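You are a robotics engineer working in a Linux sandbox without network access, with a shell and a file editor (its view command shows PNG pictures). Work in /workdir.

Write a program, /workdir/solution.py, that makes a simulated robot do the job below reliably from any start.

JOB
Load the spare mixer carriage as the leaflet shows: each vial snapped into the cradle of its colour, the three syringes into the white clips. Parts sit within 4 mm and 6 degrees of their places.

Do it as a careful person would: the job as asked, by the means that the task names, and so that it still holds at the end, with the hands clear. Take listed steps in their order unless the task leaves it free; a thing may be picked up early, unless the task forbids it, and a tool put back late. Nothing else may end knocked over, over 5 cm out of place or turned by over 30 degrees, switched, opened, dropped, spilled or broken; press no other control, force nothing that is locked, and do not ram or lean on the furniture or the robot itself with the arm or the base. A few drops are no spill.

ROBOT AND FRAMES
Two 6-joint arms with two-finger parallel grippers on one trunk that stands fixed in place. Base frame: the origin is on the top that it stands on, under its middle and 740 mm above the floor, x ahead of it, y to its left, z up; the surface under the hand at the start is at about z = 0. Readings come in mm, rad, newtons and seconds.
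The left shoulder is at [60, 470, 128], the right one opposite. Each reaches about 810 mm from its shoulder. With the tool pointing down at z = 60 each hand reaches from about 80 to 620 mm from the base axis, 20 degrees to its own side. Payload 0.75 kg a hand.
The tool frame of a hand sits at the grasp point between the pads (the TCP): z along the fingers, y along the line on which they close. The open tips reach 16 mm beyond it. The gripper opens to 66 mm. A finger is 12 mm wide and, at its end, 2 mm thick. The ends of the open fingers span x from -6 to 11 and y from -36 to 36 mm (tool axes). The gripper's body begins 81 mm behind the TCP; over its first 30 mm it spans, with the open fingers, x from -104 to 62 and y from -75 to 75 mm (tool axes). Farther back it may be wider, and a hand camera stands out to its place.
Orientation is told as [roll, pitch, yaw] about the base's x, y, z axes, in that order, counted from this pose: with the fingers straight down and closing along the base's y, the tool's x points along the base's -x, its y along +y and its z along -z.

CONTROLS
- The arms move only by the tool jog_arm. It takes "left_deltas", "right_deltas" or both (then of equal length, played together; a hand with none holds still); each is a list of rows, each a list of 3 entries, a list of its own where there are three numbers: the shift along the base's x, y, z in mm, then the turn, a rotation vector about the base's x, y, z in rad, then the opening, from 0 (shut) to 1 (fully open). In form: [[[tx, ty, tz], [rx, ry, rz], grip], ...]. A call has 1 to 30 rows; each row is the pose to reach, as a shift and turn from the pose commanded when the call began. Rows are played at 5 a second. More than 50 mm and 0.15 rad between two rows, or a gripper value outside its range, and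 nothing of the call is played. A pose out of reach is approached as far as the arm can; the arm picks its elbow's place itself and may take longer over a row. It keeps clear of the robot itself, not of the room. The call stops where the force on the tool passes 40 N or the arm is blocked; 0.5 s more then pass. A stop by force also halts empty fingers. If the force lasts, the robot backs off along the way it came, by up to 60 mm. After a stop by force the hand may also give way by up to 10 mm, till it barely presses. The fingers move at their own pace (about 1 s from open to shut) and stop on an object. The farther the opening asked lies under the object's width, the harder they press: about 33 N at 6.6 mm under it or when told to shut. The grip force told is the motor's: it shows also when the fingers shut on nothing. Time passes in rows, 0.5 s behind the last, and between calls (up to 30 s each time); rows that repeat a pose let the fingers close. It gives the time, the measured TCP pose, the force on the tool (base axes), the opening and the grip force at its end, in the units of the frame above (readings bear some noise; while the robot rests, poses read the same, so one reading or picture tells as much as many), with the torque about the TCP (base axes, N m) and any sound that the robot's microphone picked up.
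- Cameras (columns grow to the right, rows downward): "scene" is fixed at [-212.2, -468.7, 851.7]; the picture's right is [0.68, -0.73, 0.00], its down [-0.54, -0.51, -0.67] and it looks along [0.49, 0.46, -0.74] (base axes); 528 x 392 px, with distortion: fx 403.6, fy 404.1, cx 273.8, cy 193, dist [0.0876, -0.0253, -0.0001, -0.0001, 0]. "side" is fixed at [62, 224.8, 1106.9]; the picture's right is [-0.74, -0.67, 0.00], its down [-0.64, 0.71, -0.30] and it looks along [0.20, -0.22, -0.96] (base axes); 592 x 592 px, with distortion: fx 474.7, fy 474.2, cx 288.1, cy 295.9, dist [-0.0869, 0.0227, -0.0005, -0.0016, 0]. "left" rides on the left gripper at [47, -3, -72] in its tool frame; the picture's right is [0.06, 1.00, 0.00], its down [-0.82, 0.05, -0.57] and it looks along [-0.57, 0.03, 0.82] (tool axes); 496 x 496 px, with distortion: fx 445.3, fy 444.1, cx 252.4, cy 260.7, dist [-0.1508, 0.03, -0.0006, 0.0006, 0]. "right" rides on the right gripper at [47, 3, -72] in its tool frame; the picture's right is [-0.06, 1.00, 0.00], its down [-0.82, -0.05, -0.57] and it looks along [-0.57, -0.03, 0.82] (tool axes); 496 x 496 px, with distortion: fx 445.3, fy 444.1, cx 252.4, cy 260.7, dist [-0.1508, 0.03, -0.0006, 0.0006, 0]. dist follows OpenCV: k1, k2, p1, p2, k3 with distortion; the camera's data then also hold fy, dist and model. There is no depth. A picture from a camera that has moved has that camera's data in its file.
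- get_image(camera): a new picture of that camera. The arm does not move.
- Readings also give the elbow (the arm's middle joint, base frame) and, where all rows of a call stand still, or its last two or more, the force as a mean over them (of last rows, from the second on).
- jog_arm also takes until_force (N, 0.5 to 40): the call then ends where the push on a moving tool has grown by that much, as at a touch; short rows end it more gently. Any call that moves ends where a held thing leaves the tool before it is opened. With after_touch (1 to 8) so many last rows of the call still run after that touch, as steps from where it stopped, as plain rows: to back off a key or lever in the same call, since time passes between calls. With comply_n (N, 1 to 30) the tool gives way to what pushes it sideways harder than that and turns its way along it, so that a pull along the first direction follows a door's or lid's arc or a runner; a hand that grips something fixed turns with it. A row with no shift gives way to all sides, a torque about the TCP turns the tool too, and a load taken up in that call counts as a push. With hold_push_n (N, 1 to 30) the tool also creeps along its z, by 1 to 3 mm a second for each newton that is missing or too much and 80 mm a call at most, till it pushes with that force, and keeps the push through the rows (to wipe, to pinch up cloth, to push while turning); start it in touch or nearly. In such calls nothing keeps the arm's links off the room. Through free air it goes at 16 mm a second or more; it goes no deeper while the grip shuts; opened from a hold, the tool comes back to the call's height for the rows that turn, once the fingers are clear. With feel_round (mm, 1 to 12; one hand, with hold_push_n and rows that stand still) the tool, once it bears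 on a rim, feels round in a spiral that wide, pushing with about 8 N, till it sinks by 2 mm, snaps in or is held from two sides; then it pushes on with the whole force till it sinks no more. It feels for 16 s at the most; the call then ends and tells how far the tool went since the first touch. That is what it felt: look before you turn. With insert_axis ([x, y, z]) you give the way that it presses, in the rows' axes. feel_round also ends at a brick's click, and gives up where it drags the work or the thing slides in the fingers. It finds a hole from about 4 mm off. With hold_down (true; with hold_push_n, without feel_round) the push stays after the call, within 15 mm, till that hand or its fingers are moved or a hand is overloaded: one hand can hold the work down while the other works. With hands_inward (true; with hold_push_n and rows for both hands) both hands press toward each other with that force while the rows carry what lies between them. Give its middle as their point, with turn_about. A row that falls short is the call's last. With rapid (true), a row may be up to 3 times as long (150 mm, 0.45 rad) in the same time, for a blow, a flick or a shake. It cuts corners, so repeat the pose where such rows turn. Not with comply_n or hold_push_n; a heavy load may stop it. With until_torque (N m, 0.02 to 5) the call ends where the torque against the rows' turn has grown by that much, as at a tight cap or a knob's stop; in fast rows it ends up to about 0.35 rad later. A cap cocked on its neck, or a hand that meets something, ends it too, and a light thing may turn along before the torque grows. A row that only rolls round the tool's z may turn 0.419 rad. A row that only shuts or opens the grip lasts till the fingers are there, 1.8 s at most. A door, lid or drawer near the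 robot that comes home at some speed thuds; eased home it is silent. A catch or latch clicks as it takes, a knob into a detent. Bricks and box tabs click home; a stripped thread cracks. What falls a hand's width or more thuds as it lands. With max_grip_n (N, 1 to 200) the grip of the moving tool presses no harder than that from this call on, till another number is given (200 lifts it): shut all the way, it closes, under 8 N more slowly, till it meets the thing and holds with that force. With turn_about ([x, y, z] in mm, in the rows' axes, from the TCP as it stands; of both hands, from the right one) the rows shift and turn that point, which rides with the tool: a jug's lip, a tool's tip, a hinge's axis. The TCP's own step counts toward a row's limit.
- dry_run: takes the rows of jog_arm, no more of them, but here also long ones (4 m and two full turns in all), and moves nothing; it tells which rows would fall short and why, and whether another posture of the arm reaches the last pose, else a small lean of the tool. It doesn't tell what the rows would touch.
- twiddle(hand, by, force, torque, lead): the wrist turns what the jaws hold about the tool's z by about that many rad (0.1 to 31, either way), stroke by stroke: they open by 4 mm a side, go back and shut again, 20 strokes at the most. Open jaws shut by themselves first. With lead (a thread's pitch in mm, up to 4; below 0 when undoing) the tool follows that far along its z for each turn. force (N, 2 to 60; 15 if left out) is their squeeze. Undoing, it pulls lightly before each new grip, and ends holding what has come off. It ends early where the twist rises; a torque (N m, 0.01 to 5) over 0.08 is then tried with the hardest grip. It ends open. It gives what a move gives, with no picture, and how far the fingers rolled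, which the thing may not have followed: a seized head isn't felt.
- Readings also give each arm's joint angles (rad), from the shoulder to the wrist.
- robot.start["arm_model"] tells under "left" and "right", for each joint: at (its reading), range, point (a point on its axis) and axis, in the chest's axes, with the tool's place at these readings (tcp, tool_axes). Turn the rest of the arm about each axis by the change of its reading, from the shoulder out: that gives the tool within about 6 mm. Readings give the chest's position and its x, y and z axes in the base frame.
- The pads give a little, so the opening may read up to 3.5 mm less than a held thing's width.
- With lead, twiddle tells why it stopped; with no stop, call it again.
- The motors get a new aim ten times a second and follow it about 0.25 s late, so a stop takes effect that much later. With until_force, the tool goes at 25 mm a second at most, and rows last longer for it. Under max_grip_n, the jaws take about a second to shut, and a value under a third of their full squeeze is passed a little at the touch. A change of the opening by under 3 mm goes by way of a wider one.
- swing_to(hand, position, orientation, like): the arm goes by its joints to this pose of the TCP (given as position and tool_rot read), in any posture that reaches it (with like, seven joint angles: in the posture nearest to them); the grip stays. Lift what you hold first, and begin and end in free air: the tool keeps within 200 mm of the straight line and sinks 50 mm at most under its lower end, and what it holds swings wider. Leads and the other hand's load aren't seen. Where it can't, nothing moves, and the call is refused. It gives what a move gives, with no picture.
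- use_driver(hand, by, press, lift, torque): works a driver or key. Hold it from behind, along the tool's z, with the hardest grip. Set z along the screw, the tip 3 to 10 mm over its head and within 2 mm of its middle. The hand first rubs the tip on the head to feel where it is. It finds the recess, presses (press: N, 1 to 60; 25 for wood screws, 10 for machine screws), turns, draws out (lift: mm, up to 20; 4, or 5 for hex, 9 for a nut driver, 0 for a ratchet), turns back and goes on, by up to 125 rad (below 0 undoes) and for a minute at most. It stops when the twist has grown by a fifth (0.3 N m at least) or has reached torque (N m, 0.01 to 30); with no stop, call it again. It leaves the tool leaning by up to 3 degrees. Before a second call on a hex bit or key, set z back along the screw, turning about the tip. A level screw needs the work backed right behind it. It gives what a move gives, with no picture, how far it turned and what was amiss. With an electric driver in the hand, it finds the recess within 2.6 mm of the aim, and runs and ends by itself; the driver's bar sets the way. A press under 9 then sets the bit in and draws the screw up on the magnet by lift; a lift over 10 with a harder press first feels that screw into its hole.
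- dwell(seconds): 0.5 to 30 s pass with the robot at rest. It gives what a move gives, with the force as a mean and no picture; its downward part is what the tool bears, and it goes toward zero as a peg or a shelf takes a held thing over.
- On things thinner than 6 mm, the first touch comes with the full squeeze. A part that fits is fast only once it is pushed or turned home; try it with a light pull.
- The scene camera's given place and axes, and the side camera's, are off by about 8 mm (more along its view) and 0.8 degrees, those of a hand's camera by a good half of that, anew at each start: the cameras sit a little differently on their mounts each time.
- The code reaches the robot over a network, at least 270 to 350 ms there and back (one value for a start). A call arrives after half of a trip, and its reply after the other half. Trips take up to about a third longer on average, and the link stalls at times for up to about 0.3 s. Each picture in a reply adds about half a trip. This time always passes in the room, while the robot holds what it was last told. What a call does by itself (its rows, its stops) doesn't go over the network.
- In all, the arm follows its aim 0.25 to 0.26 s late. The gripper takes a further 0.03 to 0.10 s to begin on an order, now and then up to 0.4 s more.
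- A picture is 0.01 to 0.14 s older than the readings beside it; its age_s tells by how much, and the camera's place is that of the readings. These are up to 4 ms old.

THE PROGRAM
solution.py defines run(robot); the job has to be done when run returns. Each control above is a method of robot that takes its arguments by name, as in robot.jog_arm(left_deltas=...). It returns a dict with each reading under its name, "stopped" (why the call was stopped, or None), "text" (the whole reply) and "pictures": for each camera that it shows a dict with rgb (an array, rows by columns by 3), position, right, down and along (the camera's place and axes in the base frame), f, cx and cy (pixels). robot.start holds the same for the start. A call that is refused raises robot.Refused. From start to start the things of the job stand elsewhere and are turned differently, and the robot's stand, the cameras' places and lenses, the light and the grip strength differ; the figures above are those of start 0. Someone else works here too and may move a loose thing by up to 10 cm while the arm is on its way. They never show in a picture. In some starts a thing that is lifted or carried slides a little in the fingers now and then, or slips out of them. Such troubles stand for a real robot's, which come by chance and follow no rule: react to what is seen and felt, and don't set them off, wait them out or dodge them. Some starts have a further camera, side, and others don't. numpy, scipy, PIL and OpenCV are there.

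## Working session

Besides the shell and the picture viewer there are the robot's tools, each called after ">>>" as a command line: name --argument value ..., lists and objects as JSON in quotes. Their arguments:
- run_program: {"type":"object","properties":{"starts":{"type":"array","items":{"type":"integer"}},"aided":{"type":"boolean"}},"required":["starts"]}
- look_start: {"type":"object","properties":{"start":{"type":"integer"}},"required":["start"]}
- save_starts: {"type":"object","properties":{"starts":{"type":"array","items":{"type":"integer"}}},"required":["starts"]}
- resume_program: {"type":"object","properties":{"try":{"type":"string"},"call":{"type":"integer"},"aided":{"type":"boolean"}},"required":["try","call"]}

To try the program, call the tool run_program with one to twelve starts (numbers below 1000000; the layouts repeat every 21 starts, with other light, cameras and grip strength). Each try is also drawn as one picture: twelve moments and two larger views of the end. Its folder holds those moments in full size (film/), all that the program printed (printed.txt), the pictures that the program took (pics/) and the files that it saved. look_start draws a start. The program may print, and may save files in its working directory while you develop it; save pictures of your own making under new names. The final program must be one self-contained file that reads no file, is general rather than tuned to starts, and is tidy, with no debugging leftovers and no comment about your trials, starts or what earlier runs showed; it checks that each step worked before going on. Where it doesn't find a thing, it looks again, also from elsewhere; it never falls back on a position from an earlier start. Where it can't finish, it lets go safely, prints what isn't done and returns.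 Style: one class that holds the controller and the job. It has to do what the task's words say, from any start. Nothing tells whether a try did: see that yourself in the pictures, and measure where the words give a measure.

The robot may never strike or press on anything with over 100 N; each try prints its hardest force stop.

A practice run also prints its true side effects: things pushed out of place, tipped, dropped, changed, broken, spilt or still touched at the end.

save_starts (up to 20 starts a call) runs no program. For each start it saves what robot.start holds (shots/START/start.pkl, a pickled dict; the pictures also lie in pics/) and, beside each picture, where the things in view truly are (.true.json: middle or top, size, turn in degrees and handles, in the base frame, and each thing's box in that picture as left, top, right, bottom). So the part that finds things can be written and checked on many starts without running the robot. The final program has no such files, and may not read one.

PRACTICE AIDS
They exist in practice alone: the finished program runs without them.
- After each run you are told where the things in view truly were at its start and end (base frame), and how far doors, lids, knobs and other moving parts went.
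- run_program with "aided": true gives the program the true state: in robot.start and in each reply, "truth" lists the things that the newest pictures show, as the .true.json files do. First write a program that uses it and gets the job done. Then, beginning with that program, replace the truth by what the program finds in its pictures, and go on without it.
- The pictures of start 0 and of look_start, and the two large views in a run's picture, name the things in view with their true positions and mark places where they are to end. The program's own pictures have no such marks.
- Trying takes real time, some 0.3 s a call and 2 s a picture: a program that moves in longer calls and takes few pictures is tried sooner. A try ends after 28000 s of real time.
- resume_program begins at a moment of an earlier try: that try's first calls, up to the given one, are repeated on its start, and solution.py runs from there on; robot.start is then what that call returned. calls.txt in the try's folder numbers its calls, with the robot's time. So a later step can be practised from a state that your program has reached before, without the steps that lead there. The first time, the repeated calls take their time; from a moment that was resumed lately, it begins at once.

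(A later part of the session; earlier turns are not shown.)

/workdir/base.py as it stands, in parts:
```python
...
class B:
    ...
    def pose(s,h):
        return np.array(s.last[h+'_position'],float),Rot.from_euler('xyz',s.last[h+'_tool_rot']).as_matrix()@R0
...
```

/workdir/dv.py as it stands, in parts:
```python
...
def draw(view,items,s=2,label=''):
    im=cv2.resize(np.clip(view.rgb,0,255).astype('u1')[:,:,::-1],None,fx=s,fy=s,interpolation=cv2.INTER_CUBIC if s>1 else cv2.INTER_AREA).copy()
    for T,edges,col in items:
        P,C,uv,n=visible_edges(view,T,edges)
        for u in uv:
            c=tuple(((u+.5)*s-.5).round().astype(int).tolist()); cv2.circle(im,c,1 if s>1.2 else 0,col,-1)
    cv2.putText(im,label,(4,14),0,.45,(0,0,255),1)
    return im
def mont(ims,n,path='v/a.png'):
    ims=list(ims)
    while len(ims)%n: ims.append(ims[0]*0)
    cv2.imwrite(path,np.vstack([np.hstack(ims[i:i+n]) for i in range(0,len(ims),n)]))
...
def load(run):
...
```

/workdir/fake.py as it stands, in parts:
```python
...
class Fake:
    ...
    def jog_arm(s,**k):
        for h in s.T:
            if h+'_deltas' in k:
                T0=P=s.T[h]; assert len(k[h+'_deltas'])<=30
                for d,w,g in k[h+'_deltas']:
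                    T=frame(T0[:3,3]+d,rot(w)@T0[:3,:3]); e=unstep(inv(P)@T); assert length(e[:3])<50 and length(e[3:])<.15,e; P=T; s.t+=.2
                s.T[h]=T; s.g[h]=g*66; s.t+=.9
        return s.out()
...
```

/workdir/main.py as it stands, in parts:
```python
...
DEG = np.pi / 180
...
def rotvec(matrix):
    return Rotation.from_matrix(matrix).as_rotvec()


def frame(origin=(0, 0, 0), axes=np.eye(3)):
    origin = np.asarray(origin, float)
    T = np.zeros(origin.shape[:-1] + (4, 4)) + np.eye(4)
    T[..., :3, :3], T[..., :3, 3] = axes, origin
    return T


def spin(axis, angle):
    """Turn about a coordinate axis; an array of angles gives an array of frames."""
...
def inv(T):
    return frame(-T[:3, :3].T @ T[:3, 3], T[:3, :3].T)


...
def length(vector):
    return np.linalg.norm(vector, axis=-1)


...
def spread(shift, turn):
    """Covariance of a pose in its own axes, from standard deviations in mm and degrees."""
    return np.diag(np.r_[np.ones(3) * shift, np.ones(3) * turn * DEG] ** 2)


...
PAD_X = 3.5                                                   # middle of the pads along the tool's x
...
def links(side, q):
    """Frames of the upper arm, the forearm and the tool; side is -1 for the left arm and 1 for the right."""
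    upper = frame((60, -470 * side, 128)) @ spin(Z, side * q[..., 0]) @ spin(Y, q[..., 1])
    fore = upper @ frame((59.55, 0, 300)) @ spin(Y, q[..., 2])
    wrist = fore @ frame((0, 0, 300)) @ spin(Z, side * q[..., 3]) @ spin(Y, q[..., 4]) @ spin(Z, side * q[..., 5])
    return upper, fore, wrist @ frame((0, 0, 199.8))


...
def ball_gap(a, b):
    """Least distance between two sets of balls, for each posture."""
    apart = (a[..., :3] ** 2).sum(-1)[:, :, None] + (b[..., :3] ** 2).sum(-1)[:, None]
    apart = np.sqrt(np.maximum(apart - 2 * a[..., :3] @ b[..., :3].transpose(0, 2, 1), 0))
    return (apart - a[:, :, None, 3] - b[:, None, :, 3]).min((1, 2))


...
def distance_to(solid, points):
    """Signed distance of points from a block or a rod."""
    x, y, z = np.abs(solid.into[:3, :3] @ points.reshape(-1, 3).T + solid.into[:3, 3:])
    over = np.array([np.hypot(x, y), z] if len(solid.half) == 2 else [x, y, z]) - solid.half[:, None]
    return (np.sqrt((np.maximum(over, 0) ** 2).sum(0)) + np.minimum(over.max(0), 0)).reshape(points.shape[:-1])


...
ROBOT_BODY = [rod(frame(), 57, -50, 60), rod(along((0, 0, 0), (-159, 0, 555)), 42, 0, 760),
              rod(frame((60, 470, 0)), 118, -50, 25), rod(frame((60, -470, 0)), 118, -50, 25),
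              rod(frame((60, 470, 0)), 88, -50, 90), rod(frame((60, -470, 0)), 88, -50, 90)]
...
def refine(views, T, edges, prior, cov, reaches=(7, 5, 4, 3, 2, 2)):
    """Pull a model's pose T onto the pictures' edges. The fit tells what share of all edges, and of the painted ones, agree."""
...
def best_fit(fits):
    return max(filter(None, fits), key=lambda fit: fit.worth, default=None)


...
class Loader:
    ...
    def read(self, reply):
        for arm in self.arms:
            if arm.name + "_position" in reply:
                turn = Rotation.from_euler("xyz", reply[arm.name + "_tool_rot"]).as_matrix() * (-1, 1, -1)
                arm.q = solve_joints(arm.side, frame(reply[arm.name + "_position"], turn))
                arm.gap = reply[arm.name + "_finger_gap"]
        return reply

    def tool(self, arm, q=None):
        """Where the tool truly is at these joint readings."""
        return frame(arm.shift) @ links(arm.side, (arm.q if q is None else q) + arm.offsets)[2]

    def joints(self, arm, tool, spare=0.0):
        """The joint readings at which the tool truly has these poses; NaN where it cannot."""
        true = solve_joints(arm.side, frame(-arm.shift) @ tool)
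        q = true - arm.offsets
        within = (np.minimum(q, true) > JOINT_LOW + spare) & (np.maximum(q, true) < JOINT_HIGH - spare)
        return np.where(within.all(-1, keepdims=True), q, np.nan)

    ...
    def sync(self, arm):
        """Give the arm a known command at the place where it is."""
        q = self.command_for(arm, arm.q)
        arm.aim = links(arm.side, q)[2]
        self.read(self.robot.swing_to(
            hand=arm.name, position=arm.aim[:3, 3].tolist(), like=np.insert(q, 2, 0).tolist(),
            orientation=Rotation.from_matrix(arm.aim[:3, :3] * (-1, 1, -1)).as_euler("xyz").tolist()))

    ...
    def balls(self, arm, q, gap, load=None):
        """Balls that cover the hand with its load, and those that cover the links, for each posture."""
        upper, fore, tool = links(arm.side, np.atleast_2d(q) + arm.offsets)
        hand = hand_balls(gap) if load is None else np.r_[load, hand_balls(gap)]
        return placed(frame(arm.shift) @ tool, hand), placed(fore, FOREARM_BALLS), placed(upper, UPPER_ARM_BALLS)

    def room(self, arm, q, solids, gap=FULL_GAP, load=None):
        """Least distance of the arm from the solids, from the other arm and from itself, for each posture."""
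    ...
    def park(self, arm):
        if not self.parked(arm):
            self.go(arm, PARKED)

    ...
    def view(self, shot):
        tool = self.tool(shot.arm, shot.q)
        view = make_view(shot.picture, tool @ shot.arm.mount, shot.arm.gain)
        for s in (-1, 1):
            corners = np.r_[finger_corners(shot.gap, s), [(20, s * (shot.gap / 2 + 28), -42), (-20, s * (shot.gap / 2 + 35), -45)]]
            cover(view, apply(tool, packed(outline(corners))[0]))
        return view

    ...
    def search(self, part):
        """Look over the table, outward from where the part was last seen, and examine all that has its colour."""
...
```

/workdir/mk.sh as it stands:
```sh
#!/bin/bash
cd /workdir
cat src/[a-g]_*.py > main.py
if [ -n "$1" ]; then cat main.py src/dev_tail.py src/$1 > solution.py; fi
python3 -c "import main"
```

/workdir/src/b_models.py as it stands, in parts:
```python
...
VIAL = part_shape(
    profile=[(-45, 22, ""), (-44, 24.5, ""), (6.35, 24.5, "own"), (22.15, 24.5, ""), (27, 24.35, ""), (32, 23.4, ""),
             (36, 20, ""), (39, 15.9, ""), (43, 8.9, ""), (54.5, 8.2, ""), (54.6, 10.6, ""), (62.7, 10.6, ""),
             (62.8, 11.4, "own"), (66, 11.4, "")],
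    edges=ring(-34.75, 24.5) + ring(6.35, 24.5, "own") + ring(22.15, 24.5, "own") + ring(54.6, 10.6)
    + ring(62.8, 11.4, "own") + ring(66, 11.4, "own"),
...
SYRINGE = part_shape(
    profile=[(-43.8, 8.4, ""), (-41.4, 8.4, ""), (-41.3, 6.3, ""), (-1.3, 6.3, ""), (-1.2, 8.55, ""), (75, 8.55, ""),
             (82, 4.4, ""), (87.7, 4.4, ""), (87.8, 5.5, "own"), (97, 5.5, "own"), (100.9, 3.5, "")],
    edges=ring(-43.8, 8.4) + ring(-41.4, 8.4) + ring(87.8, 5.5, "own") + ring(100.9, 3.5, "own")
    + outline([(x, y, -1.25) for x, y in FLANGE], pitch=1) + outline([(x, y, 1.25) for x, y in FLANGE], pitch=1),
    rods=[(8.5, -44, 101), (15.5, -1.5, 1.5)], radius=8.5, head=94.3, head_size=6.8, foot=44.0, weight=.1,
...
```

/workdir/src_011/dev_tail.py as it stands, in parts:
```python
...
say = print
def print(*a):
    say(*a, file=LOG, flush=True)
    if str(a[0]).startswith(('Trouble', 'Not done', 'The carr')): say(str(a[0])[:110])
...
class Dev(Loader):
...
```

View /workdir/v/leaf0.png

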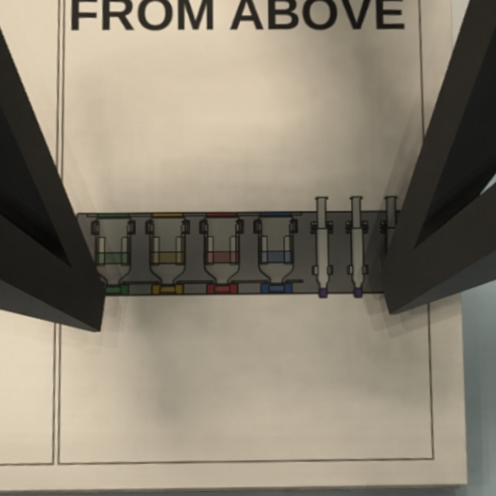

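```bash
cd /workdir && cat > z9.py <<'E'
from dv import *
import sys,time
def desc(h):
    a=h[:3,2]; lean=np.arctan2(-a[2],-a[0])/DEG; t=(PAD_X-h[0,3])/a[0]
    return np.array([h[2,3]+t*a[2],t,lean,h[1,3]+t*a[1],np.arcsin(a[1])/DEG]).round(1)
if __name__=='__main__':
  for k in sys.argv[1:]:
    l,S,d=load(k); last=None; prev=None
    print('==',k)
    for s in S:
        if not s.held or s.held=='purple': last=None; continue
        part=[p for p in l.parts if p.colour==s.held][0]; v=l.view(s); tool=l.tool(s.arm,s.q)
        h=inv(tool)@s.fits[0][1]
        if abs(h[0,2])<.5: continue
        cov=spread((4,1,8),(1.4,4,.01))
        G=[frame((PAD_X,0,6+dz))@spin(Y,p*DEG)@frame((-PAD_X,0,-6))@h for dz in (-6,-3,0,3) for p in (-6,0,6)]
        f=best_fit(refine([v],tool@g,part.edges,tool@g,cov,(18,12,8,5,4,3,2)) for g in G)
        D=desc(inv(tool)@f.pose)
        if last is None or np.abs(D-last).max()>2: print('*' if last is None else ' ',s.id,s.gap,'old',desc(h)[:3],'new',D,'%.2f %.2f'%(f.share,f.painted),'z %.0f'%f.pose[2,3])
        last=D
E
time python3 z9.py 011_start1 011_start2 011_start3 011_start6 | tr -s ' '
```

```text
== 011_start1
* 35 47.7 old [ 0.3 -3.7 30.9] new [ 1. -4.3 29. 0.1 -0.7] 0.59 0.76 z 124
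 37 47.5 old [ 3.8 -6.8 18.2] new [ 2.4 -5.4 14.7 -0.3 0.4] 0.54 0.60 z 90
 40 47.1 old [ 1.2 -5.9 -0.1] new [ 1.6 -6.3 0.5 -0.2 0.5] 0.61 0.69 z 90
* 49 47.9 old [-1.6 -1.1 29.7] new [-0.6 -1.9 27.8 0. -0. ] 0.62 0.83 z 125
 51 47.9 old [ 3.6 -5.9 17.3] new [ 2.3 -4.5 13.9 -0.3 0.9] 0.57 0.63 z 90
 54 47.4 old [ 2.2 -5.1 -0.7] new [ 2.3 -5.3 -0.4 -0.1 0.6] 0.60 0.65 z 90
* 64 48.0 old [ 2.5 -6.1 46.8] new [ 3.7 -6.9 45.1 -0.1 0.3] 0.71 1.04 z 121
 66 48.0 old [ 3.9 -6.6 31.4] new [ 4.5 -7.4 30.2 -0.1 0.2] 0.68 0.90 z 90
 69 47.8 old [ 4.1 -7.2 16.4] new [ 5.3 -8.9 14.7 -0.1 -0.1] 0.51 0.51 z 89
 72 47.8 old [ 4. -7.1 18. ] new [ 4.4 -7.9 16.6 -0.1 0.1] 0.61 0.70 z 75
* 78 47.8 old [-1.3 1.7 34.4] new [-1.3 1.7 34.4 -0.3 -0.1] 0.76 1.00 z 126
* 86 48.3 old [ 0.2 1.6 36.3] new [ 3.2 -0.9 36.3 -0.2 0.1] 0.59 1.09 z 120
== 011_start2
* 35 48.0 old [ 8.8 34. 31.1] new [ 8.9 33.7 31.9 -0. -0.4] 0.76 0.94 z 124
* 43 46.6 old [-4.5 0.8 29.4] new [-5.3 1.3 27.7 0.1 -0.2] 0.65 1.00 z 130
 45 44.9 old [-6.9 0.7 14. ] new [-5.3 -1.3 12.9 -0. 0.1] 0.65 0.74 z 89
* 62 47.4 old [-1.6 25.2 27.5] new [-1.5 24.4 27.3 -0. -0.1] 0.77 1.01 z 125
* 71 47.4 old [-1. -0.3 29.5] new [ 0.9 -2.2 29. 0.4 0. ] 0.59 0.82 z 125
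 73 47.0 old [-1. -1.3 14.4] new [ 0.7 -3.3 13.1 -0. -0.1] 0.57 0.63 z 90
 76 47.0 old [-1.5 -1. 16.6] new [ 0.5 -3.2 15.6 -0.1 -0.1] 0.62 0.70 z 74
* 82 47.6 old [-1. -0.3 30.4] new [ 1.1 -2. 29.1 0.1 0. ] 0.60 0.91 z 125
 84 47.3 old [ 0.6 -1.3 15.6] new [ 2. -2.9 13.7 0. -0.4] 0.54 0.54 z 90
 87 47.3 old [ 0.8 -1.1 16.2] new [ 0.5 -1.4 15.5 0.1 -0.5] 0.62 0.75 z 75
* 93 46.2 old [ 0.3 -1.8 31.5] new [-4.4 2.5 30.1 0.5 -1.4] 0.56 0.84 z 130
 95 45.0 old [-5.9 3.6 15.1] new [-5. 2.6 13.7 0.1 -0. ] 0.62 0.78 z 91
* 110 47.6 old [ 1.8 2.2 28.3] new [ 2.5 1.4 27.4 0.1 -0.3] 0.65 0.96 z 124
* 117 44.6 old [-1.9 1.9 29.7] new [-7.6 3.5 32.8 0.6 -0. ] 0.60 1.06 z 134
 120 44.8 old [-9.1 7.1 15.3] new [-8.4 6.4 13.7 0.1 -0. ] 0.76 0.98 z 91
* 136 48.3 old [ 5.9 5. 28.9] new [ 7.1 3.3 29.6 -0.1 -0.1] 0.72 0.93 z 118
== 011_start3
* 46 47.7 old [ 0.1 0.5 28. ] new [-0.3 0.8 28.6 -0.4 -0. ] 0.62 0.71 z 125
 49 47.8 old [-1.6 1.8 32.3] new [-0.6 1. 30.8 -0.4 0. ] 0.67 0.72 z 80
* 58 47.4 old [-0.4 4. 21.6] new [ 0.2 3.5 19.9 -0. -0. ] 0.72 0.84 z 119
* 76 47.7 old [-1. 3.2 21.9] new [-0.2 2.4 20.5 0.1 -0. ] 0.71 0.84 z 119
 84 47.7 old [-1.4 3.4 24.7] new [-0.6 2.8 23. 0.1 0. ] 0.73 0.88 z 123
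 86 47.7 old [-0.4 2.9 15.7] new [ 0.3 2.1 14.2 0.1 0. ] 0.68 0.73 z 95
* 94 47.5 old [-0.2 4.1 21.6] new [ 0.4 3.5 20. 0. 0. ] 0.72 0.87 z 121
 98 47.5 old [-0.8 4.4 24.8] new [ 0. 3.8 23. 0.1 0. ] 0.74 0.91 z 125
 100 47.5 old [-0.3 4.1 21.3] new [ 0.3 3.6 19.8 0.1 0. ] 0.71 0.84 z 78
 104 47.5 old [-0.1 4. 18.9] new [ 0.6 3.3 17.2 0.1 0.1] 0.68 0.77 z 78
 106 47.5 old [ 0. 3.8 23.3] new [-0.2 4. 23.6 0.1 0.1] 0.81 1.03 z 94
* 112 47.8 old [-0.9 4.1 21.5] new [-0.2 3.4 20.1 0. -0.1] 0.74 0.87 z 124
 114 47.8 old [ 0.1 3.4 12.6] new [ 0.8 2.6 11.2 0. -0.4] 0.64 0.64 z 95
 117 47.7 old [1.1 3. 6.8] new [ 1.3 2.2 6.3 0. -0.5] 0.67 0.69 z 77
* 124 47.7 old [-0.1 -0. 29.8] new [ 0.6 -0.6 28.3 -0.2 -0.1] 0.72 0.94 z 126
 126 47.7 old [ 1.6 -0.6 14.1] new [ 2.2 -1.4 12.7 -0.2 -0.2] 0.56 0.62 z 91
* 135 47.9 old [-1.2 0.4 30.2] new [-0.4 -0.2 28.6 -0.1 -0. ] 0.76 1.07 z 128
 141 47.9 old [ 0.5 -0.6 16.7] new [ 1.1 -1.3 15.1 -0.1 -0.7] 0.64 0.73 z 90
* 148 47.8 old [-0.4 -1.3 29.7] new [ 0.4 -1.9 27.9 0.2 0.3] 0.75 0.99 z 126
* 160 47.6 old [-1.3 2.3 29. ] new [-0.5 1.7 27.4 0. -0. ] 0.80 0.97 z 123
 162 47.2 old [-0.7 1.4 13.4] new [-0. 0.5 11.9 -0. 0. ] 0.68 0.71 z 91
== 011_start6
* 35 48.0 old [ 0.2 4.3 19.6] new [ 2.4 1.7 20.6 -0.2 -0.1] 0.50 0.67 z 122
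* 43 48.1 old [-1.2 16.5 34.2] new [ 1.1 14.3 36. 0.1 -0.2] 0.59 0.80 z 121
 45 48.1 old [ 2.4 13.6 16.1] new [ 2.4 12.9 16.1 0.1 -0.1] 0.69 0.86 z 90
 48 47.8 old [ 2.2 12.8 -1.6] new [ 2.2 12.1 -1.6 0. -0.1] 0.66 0.78 z 90
* 56 47.7 old [ 1. -0.9 28.1] new [ 0.3 -0.4 28.8 0.1 0.2] 0.57 1.02 z 123
* 63 47.1 old [-1.1 -1.5 27.8] new [-1.2 -1.5 28.8 -0.1 0.1] 0.55 0.82 z 127
 65 47.0 old [ 3.7 -7.1 17. ] new [ 0.5 -3.7 10.3 0.2 -0.3] 0.52 0.56 z 90
 68 45.8 old [-1.9 -4.3 -1.1] new [-2.2 -3.6 -0.6 0. -0.1] 0.54 0.62 z 91
 70 44.9 old [-5.7 -7.5 -3.2] new [-5.7 -7.4 -3.2 0.1 -0.2] 0.52 0.54 z 79
* 75 46.9 old [ 0. -1.2 26.9] new [-1.4 -1.1 26.9 0.5 0.6] 0.56 0.76 z 127
 78 46.2 old [ 0.1 -4.2 16.1] new [-1.5 -2.6 12.5 0.2 0.4] 0.53 0.58 z 89
 81 45.3 old [-2.6 -3.9 -3.3] new [-2.4 -4.2 -2.9 -0.1 0.2] 0.55 0.59 z 89
* 88 47.1 old [-1.2 -1.6 29.8] new [-1.5 -0.9 26.8 0.2 1.1] 0.55 0.85 z 129
 90 47.0 old [-0.6 -2.5 11.9] new [-0.4 -2.5 12.1 0.1 0.8] 0.52 0.57 z 89
 93 45.2 old [-3.6 -4.5 -6.7] new [-3.6 -4.5 -6.6 -0.1 0.3] 0.53 0.55 z 93
* 100 46.8 old [-0.9 0.6 26.5] new [-2.6 0.9 26.5 0.1 1.1] 0.55 0.82 z 130
 103 45.8 old [-2.3 -1.4 6.8] new [-1.8 -1.8 7.6 -0.2 0.6] 0.58 0.67 z 87
 106 45.6 old [-2.9 -0.9 3.8] new [-2.2 -2.3 2.6 -0.2 0.3] 0.49 0.55 z 75
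real	0m41.981s
user	0m41.946s
sys	0m0.148s
```

```bash
cd /workdir && python3 - <<'E'
from dv import *
ims=[]
for run,ids in (('011_start4',(86,88)),('011_start1',(62,110,111)),('011_start2',(80,163)),('011_start5',(53,))):
    l,S,d=load(run)
    ims+=[draw(l.view(S[i]),[(P,partial(part_edges,SYRINGE if c=='purple' else VIAL,c),(255,0,255) if ok else (0,0,255)) for c,P,ok in S[i].fits],.9,run[-1]+':'+str(i)) for i in ids]
mont(ims,4)
E
sed -n '/PICK green vial \[185/,/Trouble/p' runs/011_start2/log.txt | tr -s ' ' | cut -c1-150 | tail -7; grep -B8 "does not reach" runs/011_start3/log.txt | tr -s ' ' | cut -c1-150;  grep -B22 -m1 "slid too far" runs/011_start3/log.txt | tr -s ' ' | cut -c1-150
```

```text
 resight green vial True sh 0.67 pt 0.76 su 171 moved [-1. -0.2 -0.3 -0.3 0.3 -0. ]
 80 left to [185. 421. 45.] err [ 9.4 3.1 11. ] F [0.4, 0.3, 0.9] gap 65.8 t 176.2
 81 left to [185. 421. 45.] err [ 8.5 3.2 15.1] F [1.0, 0.0, 0.6] gap 65.8 t 177.6
 83 left to [194. 424. 98.] err [ 7.8 2.1 11.3] F [-0.5, -0.5, -2.5] gap 48.0 t 181.6
 85 left to [327. 184. 123.] err [ 3.3 -0.9 10.9] F [0.7, -2.1, -2.1] gap 48.0 t 190.0
 at call 86 shot 35 [array([331., 182., 134.])]
Trouble: the left arm did not arrive
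 FORCE 543 [-5.2, 8.2, 15.7]
 press (0, 0, -8) [ 1.1 -1.6 17.8]
 545 left to [382. -74. 72.] err [-1.2 -2.2 17.8] F [-4.7, 6.8, 8.7] gap 47.9 t 1209.6
 press (6, 0, -1.5) [-1.1 -2.3 17.8]
 shot 141 call 548 left [381. -76. 89.] gap 47.9
 hold True sh 0.60 pt 0.71 su 102 [ 2. -0.2 0. 1. 15.5 0. ] SLID seat 16.1
 549 left to [381. -76. 123.] err [-0.3 1.6 -0.7] F [-2.7, 5.7, -3.2] gap 47.9 t 1217.3
 at call 549 shot 142 [array([381., -75., 123.])]
Trouble: the left arm does not reach that far
 111 left to [380. 81. 108.] err [0. 0. 0.] F [-0.3, -0.3, -1.7] gap 47.7 t 306.3
 shot 47 call 112 left [380. 81. 108.] gap 47.7
 hold True sh 0.47 pt 0.37 su 67 [ 0. 0. 0. -0. -0. 0.] seat 35.1
 113 left to [380. 81. 99.] err [ 1.5 -0.4 3.9] F [-0.4, 1.0, -0.1] gap 47.7 t 309.1
 114 left to [380. 81. 99.] err [ 2.3 -0.1 3.1] F [0.7, -0.5, 2.6] gap 47.7 t 311.2
 115 left to [380. 81. 73.] err [1. 0.1 5.2] F [-1.3, 2.4, 4.3] gap 47.9 t 314.1
 press (0, 0, -8) [1. 0.1 5.3]
 118 left to [382. 81. 73.] err [-1.3 -0.6 5.1] F [-2.8, 2.8, 2.7] gap 47.9 t 319.4
 press (6, 0, -1.5) [-0.8 -0.9 5.2]
 shot 48 call 121 left [381. 80. 78.] gap 47.8
 hold True sh 0.54 pt 0.53 su 70 [-1.3 0.1 -0.5 -0.1 -2.2 0. ] seat 6.5
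 122 left to [379. 81. 72.] err [ 1.4 -0.7 6.1] F [-0.6, -1.8, 4.8] gap 47.8 t 325.6
 press (0, 0, -8) [ 1.4 -0.8 6.1]
 125 left to [382. 81. 72.] err [-1. -0.8 6.2] F [-2.1, 3.3, 1.6] gap 47.8 t 331.0
 press (6, 0, -1.5) [-0.4 -1.5 6. ]
 shot 49 call 128 left [381. 80. 78.] gap 47.8
 hold True sh 0.52 pt 0.50 su 70 [-0.1 -0.1 -0. 0.2 -2. 0. ] seat 6.3
 129 left to [381. 80. 122.] err [-0.6 0.9 -2.5] F [-0.8, 1.5, -2.8] gap 47.8 t 337.4
 130 left to [379. 81. 122.] err [-0.7 -0.8 -2.3] F [0.6, -0.4, -2.4] gap 47.8 t 338.8
 shot 50 call 131 left [379. 80. 119.] gap 47.8
 hold True sh 0.47 pt 0.47 su 63 [ 0.2 -0.2 0.1 0.2 -0.3 0. ] seat 47.6
 at call 131 shot 51 [array([379., 80., 119.])]
Trouble: the green vial has slid too far in the fingers
```

View /workdir/v/a.png

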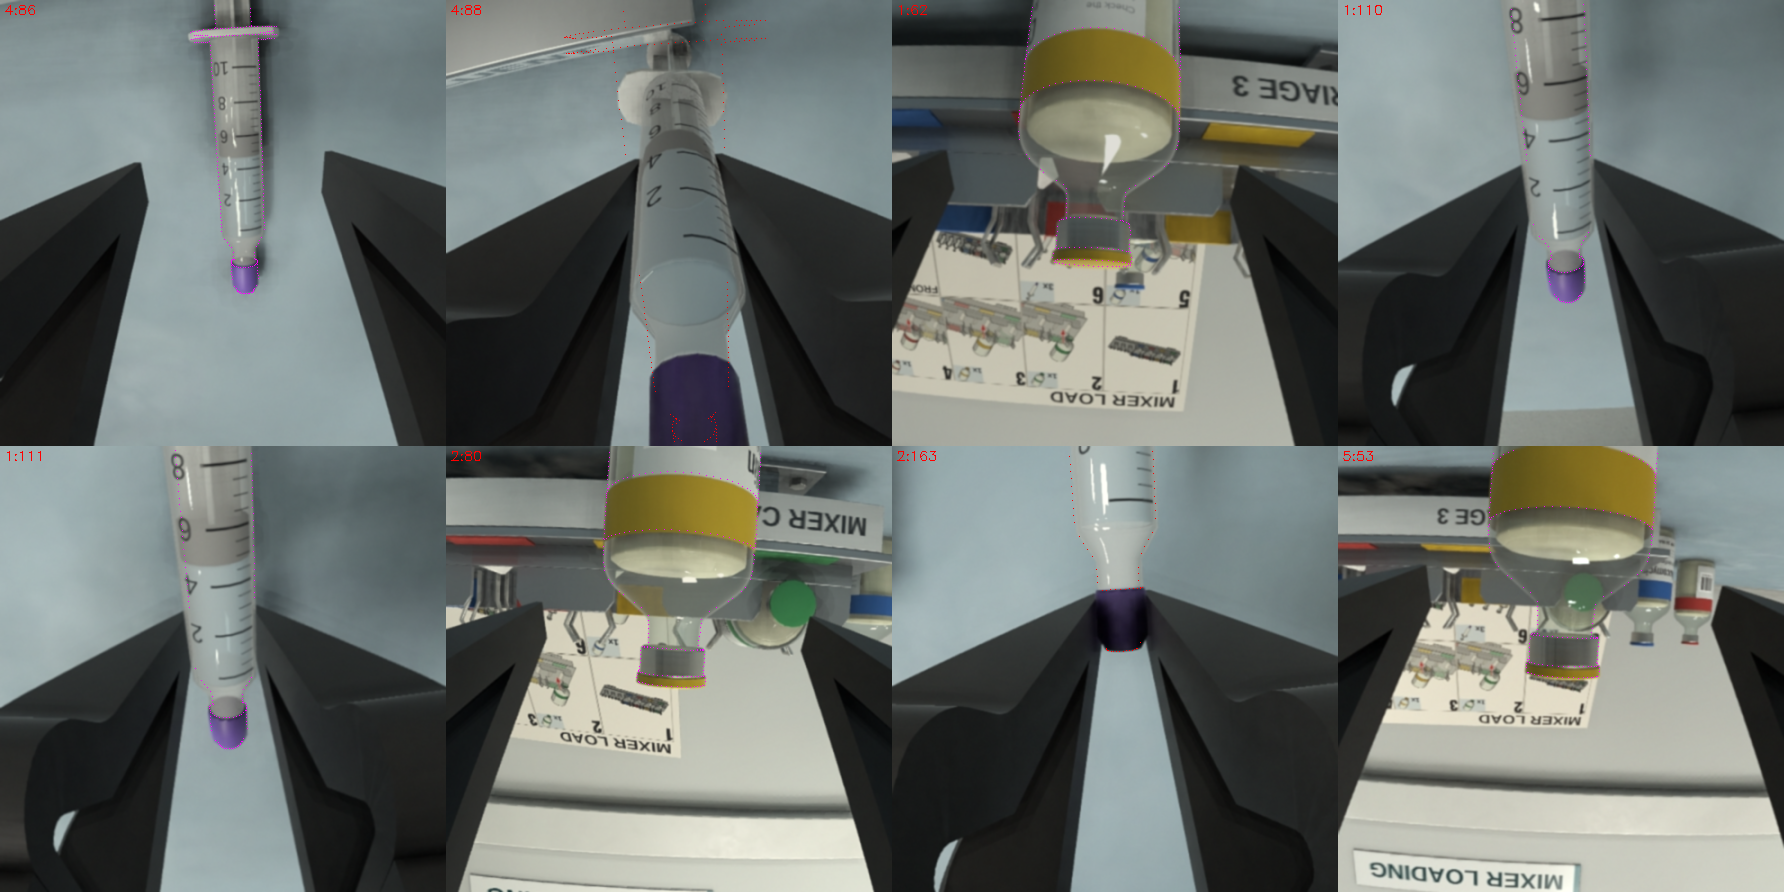

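```bash
cd /workdir && sed -n '78,86p' runs/011_start2/calls.txt | cut -c1-400; sed -n '/PICK green vial \[185/,/Trouble/p' runs/011_start2/log.txt | tr -s ' ' | cut -c1-150 | head -9; python3 - <<'E'
from dv import *
l,S,d=load('011_start2')
for i,(n,q0,g,q,free) in enumerate(d['moves']):
    if n=='left' and length(l.tool(l.arms[0],g)[:2,3]-(185,421))<30: print(i,g/DEG,(q-g)/DEG, links(-1,g)[2][:3,3], links(-1,g)[2][:3,2])
print(l.arms[0].offsets/DEG)
import pickle
st=pickle.load(open('shots/2/start.pkl','rb'))
print([ (np.array(j['range'])/DEG).round() for j in (st['arm_model']['left']['joints'] if 'joints' in st['arm_model']['left'] else [])])
E
grep -rl "short" runs/*/printed.txt | head; grep -rhi "short" runs/*/printed.txt | cut -c1-400 | head -5
```

```text
78 174.2 s jog_arm
79 174.5 s get_image
80 176.2 s jog_arm
81 177.6 s jog_arm
82 179.2 s jog_arm
83 181.6 s jog_arm
84 188.8 s jog_arm
85 190.0 s jog_arm
86 191.0 s swing_to
PICK green vial [185. 421. 55.] left seat 0 28 0.0 open 66.0 room 8 20 score -19 call 74 shot 33
 76 left to [228. 437. 99.] err [-0.3 -0. 0.2] F [-1.8, -1.2, -0.3] gap 65.8 t 171.3
 shot 33 call 77 left [227. 437. 100.] gap 65.8
 resight green vial True sh 0.72 pt 0.91 su 161 moved [ 3.1 0.4 -2. -0.1 -0.1 -0. ]
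 78 left to [206. 428. 69.] err [-0.5 0.4 1. ] F [-0.5, 0.0, -0.3] gap 65.8 t 174.2
 shot 34 call 79 left [206. 429. 70.] gap 65.8
 resight green vial True sh 0.67 pt 0.76 su 171 moved [-1. -0.2 -0.3 -0.3 0.3 -0. ]
 80 left to [185. 421. 45.] err [ 9.4 3.1 11. ] F [0.4, 0.3, 0.9] gap 65.8 t 176.2
 81 left to [185. 421. 45.] err [ 8.5 3.2 15.1] F [1.0, 0.0, 0.6] gap 65.8 t 177.6
3 [ 20.05 -28.07 100.84   0.   117.46   0.  ] [-0.06 -0.03 -0.16  0.06  0.05  0.3 ] [212.58 414.3  312.98] [-0.17  0.06 -0.98]
34 [  -3.52   14.48  128.67   15.07   96.08 -169.14] [ 0.03 -0.14  0.01 -0.14  0.24  0.12] [209.29 427.42  65.4 ] [-0.81 -0.31 -0.49]
35 [  -2.42   16.46  133.63   16.04   89.6  -170.51] [-0.26 -0.94 -2.29 -0.59  3.15  0.87] [188.21 420.15  41.83] [-0.82 -0.31 -0.49]
36 [  -2.42   16.46  133.63   16.04   89.6  -170.51] [-0.29 -0.87 -2.53 -0.56  4.53  0.84] [188.21 420.15  41.83] [-0.82 -0.31 -0.49]
37 [  -2.58    9.06  130.     15.84  101.25 -167.63] [ 0.    0.44 -2.63 -0.26  3.63  0.43] [196.93 422.63  94.18] [-0.83 -0.31 -0.47]
[-0.11 -0.3  -0.04 -0.49  1.81 -1.04]
[]
runs/003_start0/printed.txt
{'stopped': None, 'text': 'left hand would fall short: row 2 (row 2: joint 5 at its end (1 is at the shoulder); short by 410.0 mm and 1.012 rad; no clear posture reaches the last pose from here)', 'left hand would fall short': 'row 2 (row 2: joint 5 at its end (1 is at the shoulder); short by 410.0 mm and 1.012 rad; no clear posture reaches the last pose from here)', 'truth': [{'name': 'green-capp
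```

```bash
cd /workdir && cat > src/t_dry.py <<'E'
def run(robot):
    d = Dev(robot); arm = d.arms[0]
    for a in d.arms: d.sync(a)
    for a in d.arms: d.park(a)
    def rows(aims): return [[(T[:3, 3] - arm.aim[:3, 3]).tolist(), rotvec(T[:3, :3] @ arm.aim[:3, :3].T).tolist(), 1.0] for T in aims]
    out = []
    rng = np.random.default_rng(1)
    n = 0
    while n < 260:
        centre = [(60, 470), (60, 470), (0, 0)][n % 3]
        a = rng.uniform(-130, 90) * DEG if centre[0] else rng.uniform(-20, 170) * DEG
        z = rng.choice([15, 30, 45, 70, 105]); lean = rng.choice([20, 28, 45, 70, 90]); yaw = rng.uniform(-100, 100) * DEG
        def pose(r, z): return frame((centre[0] + r * np.cos(a), centre[1] + r * np.sin(a), z)) @ spin(Z, a + np.pi + yaw) @ spin(Y, (90 + lean) * DEG)
        rs = np.arange(210, 60, -6)
        P = np.array([pose(210, z + 60)] + [pose(r, z) for r in rs])
        q = d.joints(arm, P, spare=.03)
        good = np.isfinite(q[:, 0]).cumprod().sum()
        if good < 12: continue
        n += 1
        lead = links(-1, np.linspace(arm.q, q[0], 5)[1:-1])[2]
        try: r = robot.dry_run(left_deltas=rows(list(lead) + list(P[:good])))
        except robot.Refused as e: say(e); continue
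        out.append((q[:good], r['text']))
    pickle.dump(out, open('dry.pkl', 'wb'))
    # a real move that is out of reach, high up
    T = arm.aim
    r = robot.jog_arm(left_deltas=rows([T @ spin(Y, .1 * i) for i in range(1, 9)])); say({k: v for k, v in r.items() if 'right' not in k and k != 'text'})
    r = robot.jog_arm(left_deltas=[[[0, 0, 0], [0, 0, 0], 1]]); say(r['left_position'], r['left_tool_rot'], [k for k in r if 'short' in k])
    d.read(r); d.sync(arm); T = arm.aim
    r = robot.jog_arm(left_deltas=rows([T @ spin(Y, -.1 * i) for i in range(1, 15)])); say({k: v for k, v in r.items() if 'right' not in k and k != 'text'})
E
./mk.sh t_dry.py
```

```text
(no output)
```

>>> run_program --starts '[2]'

```text
start 2: the program ran to its end; ended at 95 s after 268 calls; force stops 0; side effects: none; picture: runs/012_start2/film.png
truly, at the start (base frame, mm): green-capped vial middle [190.0, 421.0, 55.0], turned 8.0 degrees; yellow-capped vial middle [210.0, 123.0, 55.0], turned -179.0 degrees; red-capped vial middle [381.0, 385.0, 55.0], turned 43.0 degrees; blue-capped vial middle [415.0, 300.0, 55.0], turned 85.0 degrees; diluent syringe middle [307.0, -269.0, 9.0], turned -93.0 degrees; diluent syringe middle [432.0, -360.0, 9.0], turned -93.0 degrees; diluent syringe middle [258.0, -420.0, 9.0], turned -103.0 degrees; yellow cradle left clip middle [366.0, 133.0, 82.0], turned to -0.0 degrees (shut 0.0, open 14.0); green cradle right clip middle [366.0, 156.0, 82.0], turned to -0.0 degrees (shut 0.0, open 14.0); yellow cradle right clip middle [366.0, 79.0, 82.0], turned to -0.0 degrees (shut 0.0, open 14.0); green cradle left clip middle [366.0, 210.0, 82.0], turned to -0.0 degrees (shut 0.0, open 14.0); red cradle left clip middle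 [366.0, 56.0, 82.0], turned to -0.0 degrees (shut 0.0, open 14.0); red cradle right clip middle [366.0, 2.0, 82.0], turned to -0.0 degrees (shut 0.0, open 14.0); blue cradle left clip middle [366.0, -21.0, 82.0], turned to -0.0 degrees (shut 0.0, open 14.0); blue cradle right clip middle [366.0, -75.0, 82.0], turned to -0.0 degrees (shut 0.0, open 14.0); carriage third clip right jaw middle [303.0, -224.0, 68.0], turned to -0.0 degrees (shut 0.0, open 14.0)
truly, at the end (base frame, mm): green-capped vial middle [190.0, 421.0, 55.0], turned 8.0 degrees; yellow-capped vial middle [210.0, 123.0, 55.0], turned -179.0 degrees; red-capped vial middle [381.0, 385.0, 55.0], turned 43.0 degrees; blue-capped vial middle [415.0, 300.0, 55.0], turned 85.0 degrees; diluent syringe middle [307.0, -269.0, 9.0], turned -93.0 degrees; diluent syringe middle [432.0, -360.0, 9.0], turned -93.0 degrees; diluent syringe middle [258.0, -420.0, 9.0], turned -103.0 degrees; carriage third clip right jaw middle [303.0, -224.0, 68.0], turned to -0.0 degrees (shut 0.0, open 14.0); green cradle left clip middle [366.0, 210.0, 82.0], turned to -0.0 degrees (shut 0.0, open 14.0); carriage third clip left jaw middle [303.0, -204.0, 68.0], turned to -0.0 degrees (shut 0.0, open 14.0)
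truly, parts that move: yellow cradle left clip turns from 0 (shut) to 14 (open) degrees: -0 at the start, -0 to -0 on the way, -0 at the end; green cradle right clip turns from 0 (shut) to 14 (open) degrees: -0 at the start, -0 to -0 on the way, -0 at the end; yellow cradle right clip turns from 0 (shut) to 14 (open) degrees: -0 at the start, -0 to -0 on the way, -0 at the end; green cradle left clip turns from 0 (shut) to 14 (open) degrees: -0 at the start, -0 to -0 on the way, -0 at the end; red cradle left clip turns from 0 (shut) to 14 (open) degrees: -0 at the start, -0 to -0 on the way, -0 at the end; red cradle right clip turns from 0 (shut) to 14 (open) degrees: -0 at the start, -0 to -0 on the way, -0 at the end; blue cradle left clip turns from 0 (shut) to 14 (open) degrees: -0 at the start, -0 to -0 on the way, -0 at the end; blue cradle right clip turns from 0 (shut) to 14 (open) degrees: -0 at the start, -0 to -0 on the way, -0 at the end
{'stopped': None, 'clock': 89.2, 'left_position': [271.8, 547.4, 336.0], 'left_tool_rot': [0.002, 0.307, 0.347], 'left_wrist_force': [-2.5, -0.6, -3.4], 'left_ft_torque': [-0.04, -0.05, -0.03], 'left_finger_gap': 66.1, 'left_gripper_force': 0.1, 'left_joint angles': [-0.349, -0.195, 0.0, 1.452, -0.002, 2.192, -0.003], 'left_elbow': [59.9, 469.5, 433.6], 'left hand out of reach, approached as far as the arm can': 'row 4 (row 4: joint 5 at its end (1 is at the shoulder); short by 1.0 mm and 0.052 rad)', "left joints allow a turn about the tool's z of": [2.967, -2.967], 'chest position': [-0.1, -0.0, 128.0], 'chest axes': [[1.0, 0.0, 0.0], [0.0, 1.0, 0.0], [0.0, 0.0, 1.0]], 'pictures': {}}
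[271.9, 547.4, 336.1] [0.002, 0.307, 0.347] []
{'stopped': None, 'clock': 94.8, 'left_position': [269.8, 547.0, 336.9], 'left_tool_rot': [0.007, -1.098, 0.347], 'left_wrist_force': [0.8, 1.1, 2.1], 'left_ft_torque': [-0.04, 0.05, -0.03], 'left_finger_gap': 66.1, 'left_gripper_force': 0.0, 'left_joint angles': [-0.339, -1.073, 0.0, 2.288, -0.021, 0.831, 0.017], 'left_elbow': [-160.8, 391.7, 322.0], "left joints allow a turn about the tool's z of": [2.967, -2.967], 'chest position': [-0.1, -0.0, 128.0], 'chest axes': [[1.0, 0.0, 0.0], [0.0, 1.0, 0.0], [0.0, 0.0, 1.0]], 'pictures': {}}
```

```bash
cd /workdir && cat > z10.py <<'E'
from dv import *
import re,collections
out=pickle.load(open('runs/012_start2/dry.pkl','rb'))
l=Loader(Bag(start={},Refused=KeyError)); arm=l.arms[0]
C=collections.Counter(); R=[]
for q,t in out:
    m=re.search(r'\(row (\d+): (.*?);',t)
    C[m.group(2) if m else t[:50]]+=1
    if m and 'joint' not in m.group(2):
        i=int(m.group(1))-4
        if i<2: C['lead']+=1; continue
        T=l.tool(arm,q[i]); h,f,u=l.balls(arm,q[i],66)
        R.append((l.room(arm,q[i],ROBOT_BODY)[0].round(),T[:3,3].round(),T[:3,2].round(2),length(T[:2,3]-(60,470)).round(),length(T[:2,3]).round(),ball_gap(h,u)[0].round(),m.group(2)[:60]))
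print(C)
for r in sorted(R,key=lambda r:-r[0])[:28]: print(*r)
print(len(R),np.percentile([r[0] for r in R],[10,50,90]))
E
python3 z10.py
```

```text
Counter({"the arm would meet the robot's body": 181, 'joint 6 at its end (1 is at the shoulder)': 59, 'every row is in reach': 19, 'lead': 9, 'joint 5 at its end (1 is at the shoulder)': 1})
27.0 [-35. 303.  30.] [ 0.86 -0.38 -0.34] 192.0 305.0 92.0 the arm would meet the robot's body
23.0 [120. 313.  70.] [-0.85 -0.4  -0.34] 168.0 335.0 45.0 the arm would meet the robot's body
23.0 [197. 426.  70.] [-0.6  -0.38 -0.71] 144.0 469.0 54.0 the arm would meet the robot's body
23.0 [216. 547.  45.] [-0.  0. -1.] 174.0 588.0 34.0 the arm would meet the robot's body
23.0 [193. 401.  70.] [-0.06  0.34 -0.94] 150.0 445.0 41.0 the arm would meet the robot's body
22.0 [203. 547.  45.] [-0. -0. -1.] 162.0 583.0 23.0 the arm would meet the robot's body
22.0 [211. 411.  45.] [ 0.  0. -1.] 162.0 462.0 22.0 the arm would meet the robot's body
21.0 [222. 467.  45.] [-0. -0. -1.] 162.0 517.0 25.0 the arm would meet the robot's body
21.0 [157. 593.  70.] [-0.82  0.46 -0.34] 156.0 613.0 50.0 the arm would meet the robot's body
21.0 [172. 570.  70.] [-0.91  0.24 -0.34] 150.0 595.0 62.0 the arm would meet the robot's body
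20.0 [ 22. 319.  70.] [ 0.88 -0.08 -0.47] 156.0 319.0 46.0 the arm would meet the robot's body
20.0 [187. 379.  70.] [ 0.08  0.33 -0.94] 156.0 423.0 36.0 the arm would meet the robot's body
20.0 [199. 541.  70.] [-0. -0. -1.] 156.0 576.0 29.0 the arm would meet the robot's body
19.0 [ 44. 321.  70.] [ 0.69  0.16 -0.71] 150.0 324.0 42.0 the arm would meet the robot's body
18.0 [ 64. 614.  70.] [ 0.84 -0.42 -0.34] 144.0 617.0 52.0 the arm would meet the robot's body
18.0 [ 21. 331. 105.] [ 0.71 -0.05 -0.71] 144.0 332.0 30.0 the arm would meet the robot's body
18.0 [-46. 332.  15.] [ 0.34 -0.01 -0.94] 174.0 335.0 58.0 the arm would meet the robot's body
17.0 [185. 564.  70.] [ 0.36 -0.61 -0.71] 156.0 593.0 37.0 the arm would meet the robot's body
17.0 [ 63. 332. 105.] [ 0.7   0.54 -0.47] 138.0 338.0 41.0 the arm would meet the robot's body
17.0 [209. 450.  70.] [-0.11  0.7  -0.71] 150.0 496.0 40.0 the arm would meet the robot's body
16.0 [206. 554.  45.] [-0.  0. -1.] 168.0 591.0 26.0 the arm would meet the robot's body
16.0 [  9. 342. 105.] [ 0.83  0.3  -0.47] 138.0 342.0 43.0 the arm would meet the robot's body
16.0 [203. 371.  30.] [ 0. -0. -1.] 174.0 422.0 36.0 the arm would meet the robot's body
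16.0 [194. 571.  45.] [ 0.14 -0.31 -0.94] 168.0 603.0 37.0 the arm would meet the robot's body
16.0 [205. 386.  45.] [ 0.12  0.32 -0.94] 168.0 437.0 35.0 the arm would meet the robot's body
15.0 [172. 353.  70.] [ 0.56  0.43 -0.71] 162.0 393.0 25.0 the arm would meet the robot's body
15.0 [144. 572.  70.] [-0.02 -0.88 -0.47] 132.0 590.0 56.0 the arm would meet the robot's body
15.0 [ -9. 357. 105.] [ 0.34  0.04 -0.94] 132.0 357.0 27.0 the arm would meet the robot's body
172 [-17.   1.  17.]
```

```bash
cd /workdir && cat > z10.py <<'E'
from dv import *
import re,collections
out=pickle.load(open('runs/012_start2/dry.pkl','rb'))
l=Loader(Bag(start={},Refused=KeyError)); arm=l.arms[0]
A=[];B=[]
for q,t in out:
    m=re.search(r'\(row (\d+): (.*?);',t)
    if m and 'joint' not in m.group(2):
        i=int(m.group(1))-4
        if i<2: continue
        T=l.tool(arm,q[i]); (A if length(T[:2,3]-(60,470))<215 else B).append(q[i])
A=np.array(A);B=np.array(B); print(len(A),len(B))
h=l.balls(arm,A,66)[0]
for zc in (-60,-40,-20,0,20,40):
  for r0 in (0,20,40,60):
    dd=(np.hypot(length(h[...,:2]-(60,470))-r0,h[...,2]-zc)-h[...,3]).min(1); print('ball',zc,r0,np.percentile(dd,[5,50,95,100]).round(),end=' | ')
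  print()
print('column',np.percentile(l.room(arm,B,ROBOT_BODY[:2]),[5,25,50,75,95,100]))
h=l.balls(arm,B,66)[0]
d0=(distance_to(ROBOT_BODY[0],h[...,:3])-h[...,3]).min(1); d1=(distance_to(ROBOT_BODY[1],h[...,:3])-h[...,3]).min(1)
print(np.c_[d0,d1][np.minimum(d0,d1)>0].round())
E
python3 z10.py; cat zp.py
```

```text
126 46
ball -60 0 [133. 161. 183. 185.] | ball -60 20 [118. 145. 172. 175.] | ball -60 40 [103. 130. 163. 166.] | ball -60 60 [ 91. 117. 157. 158.] | 
ball -40 0 [124. 148. 167. 170.] | ball -40 20 [106. 133. 155. 158.] | ball -40 40 [ 89. 117. 145. 147.] | ball -40 60 [ 75. 102. 138. 139.] | 
ball -20 0 [117. 135. 152. 155.] | ball -20 20 [ 98. 121. 139. 141.] | ball -20 40 [ 79. 106. 128. 130.] | ball -20 60 [ 61.  89. 119. 121.] | 
ball 0 0 [111. 126. 139. 147.] | ball 0 20 [ 92. 108. 124. 128.] | ball 0 40 [ 73.  94. 111. 113.] | ball 0 60 [ 54.  78. 100. 103.] | 
ball 20 0 [ 99. 118. 129. 145.] | ball 20 20 [ 85.  99. 112. 125.] | ball 20 40 [ 68.  81.  95. 105.] | ball 20 60 [48. 67. 83. 86.] | 
ball 40 0 [ 85. 112. 121. 142.] | ball 40 20 [ 71.  93. 102. 122.] | ball 40 40 [ 59.  74.  84. 102.] | ball 40 60 [46. 55. 68. 82.] | 
column [-34.67 -21.07 -11.17  -8.48  -5.94  -4.6 ]
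[]
from dv import *
import time,sys
LF=pickle.load(open('leaf.pkl','rb'))
def world(k,rng=None):
    l=Loader(Bag(start={},Refused=KeyError)); l.carriage,TR=truth(k); l.set_leaflet(LF[k]); sy=sorted([P for c,P in TR if c=='purple'],key=lambda P:P[1,3])
    for a in l.arms:
        a.q=PARKED; a.gap=66
        if rng: a.offsets=rng.normal(size=6)*[.5,.3,.3,2,1.2,3]*DEG
    for p in l.parts: p.pose=sy.pop(0) if p.colour=='purple' else dict(TR)[p.colour]
    return l
if __name__=='__main__':
  for k in list(map(int,sys.argv[1:])) or range(20):
    l=world(k); out=[]; t=time.time()
    for c in (*COLOURS,'purple'):
        for _ in range(8):
            if not l.loose(c): break
            try: m=l.plan(l.loose(c))
            except RuntimeError as e: out.append(c[0]+' FAIL'); break
            p=m.part
            if m.score<-12: out.append('%s%s%s%d/%d/%d r%.0f,%.0f s%.0f'%(p.colour[0],m.arm.name[0].upper(),'' if m.seating else '*',m.grasp.z,m.grasp.lean,m.grasp.roll,m.take.room,m.put.room,m.score))
            p.pose=m.put.pose
    print(k,' | '.join(out),round(time.time()-t,1))
```

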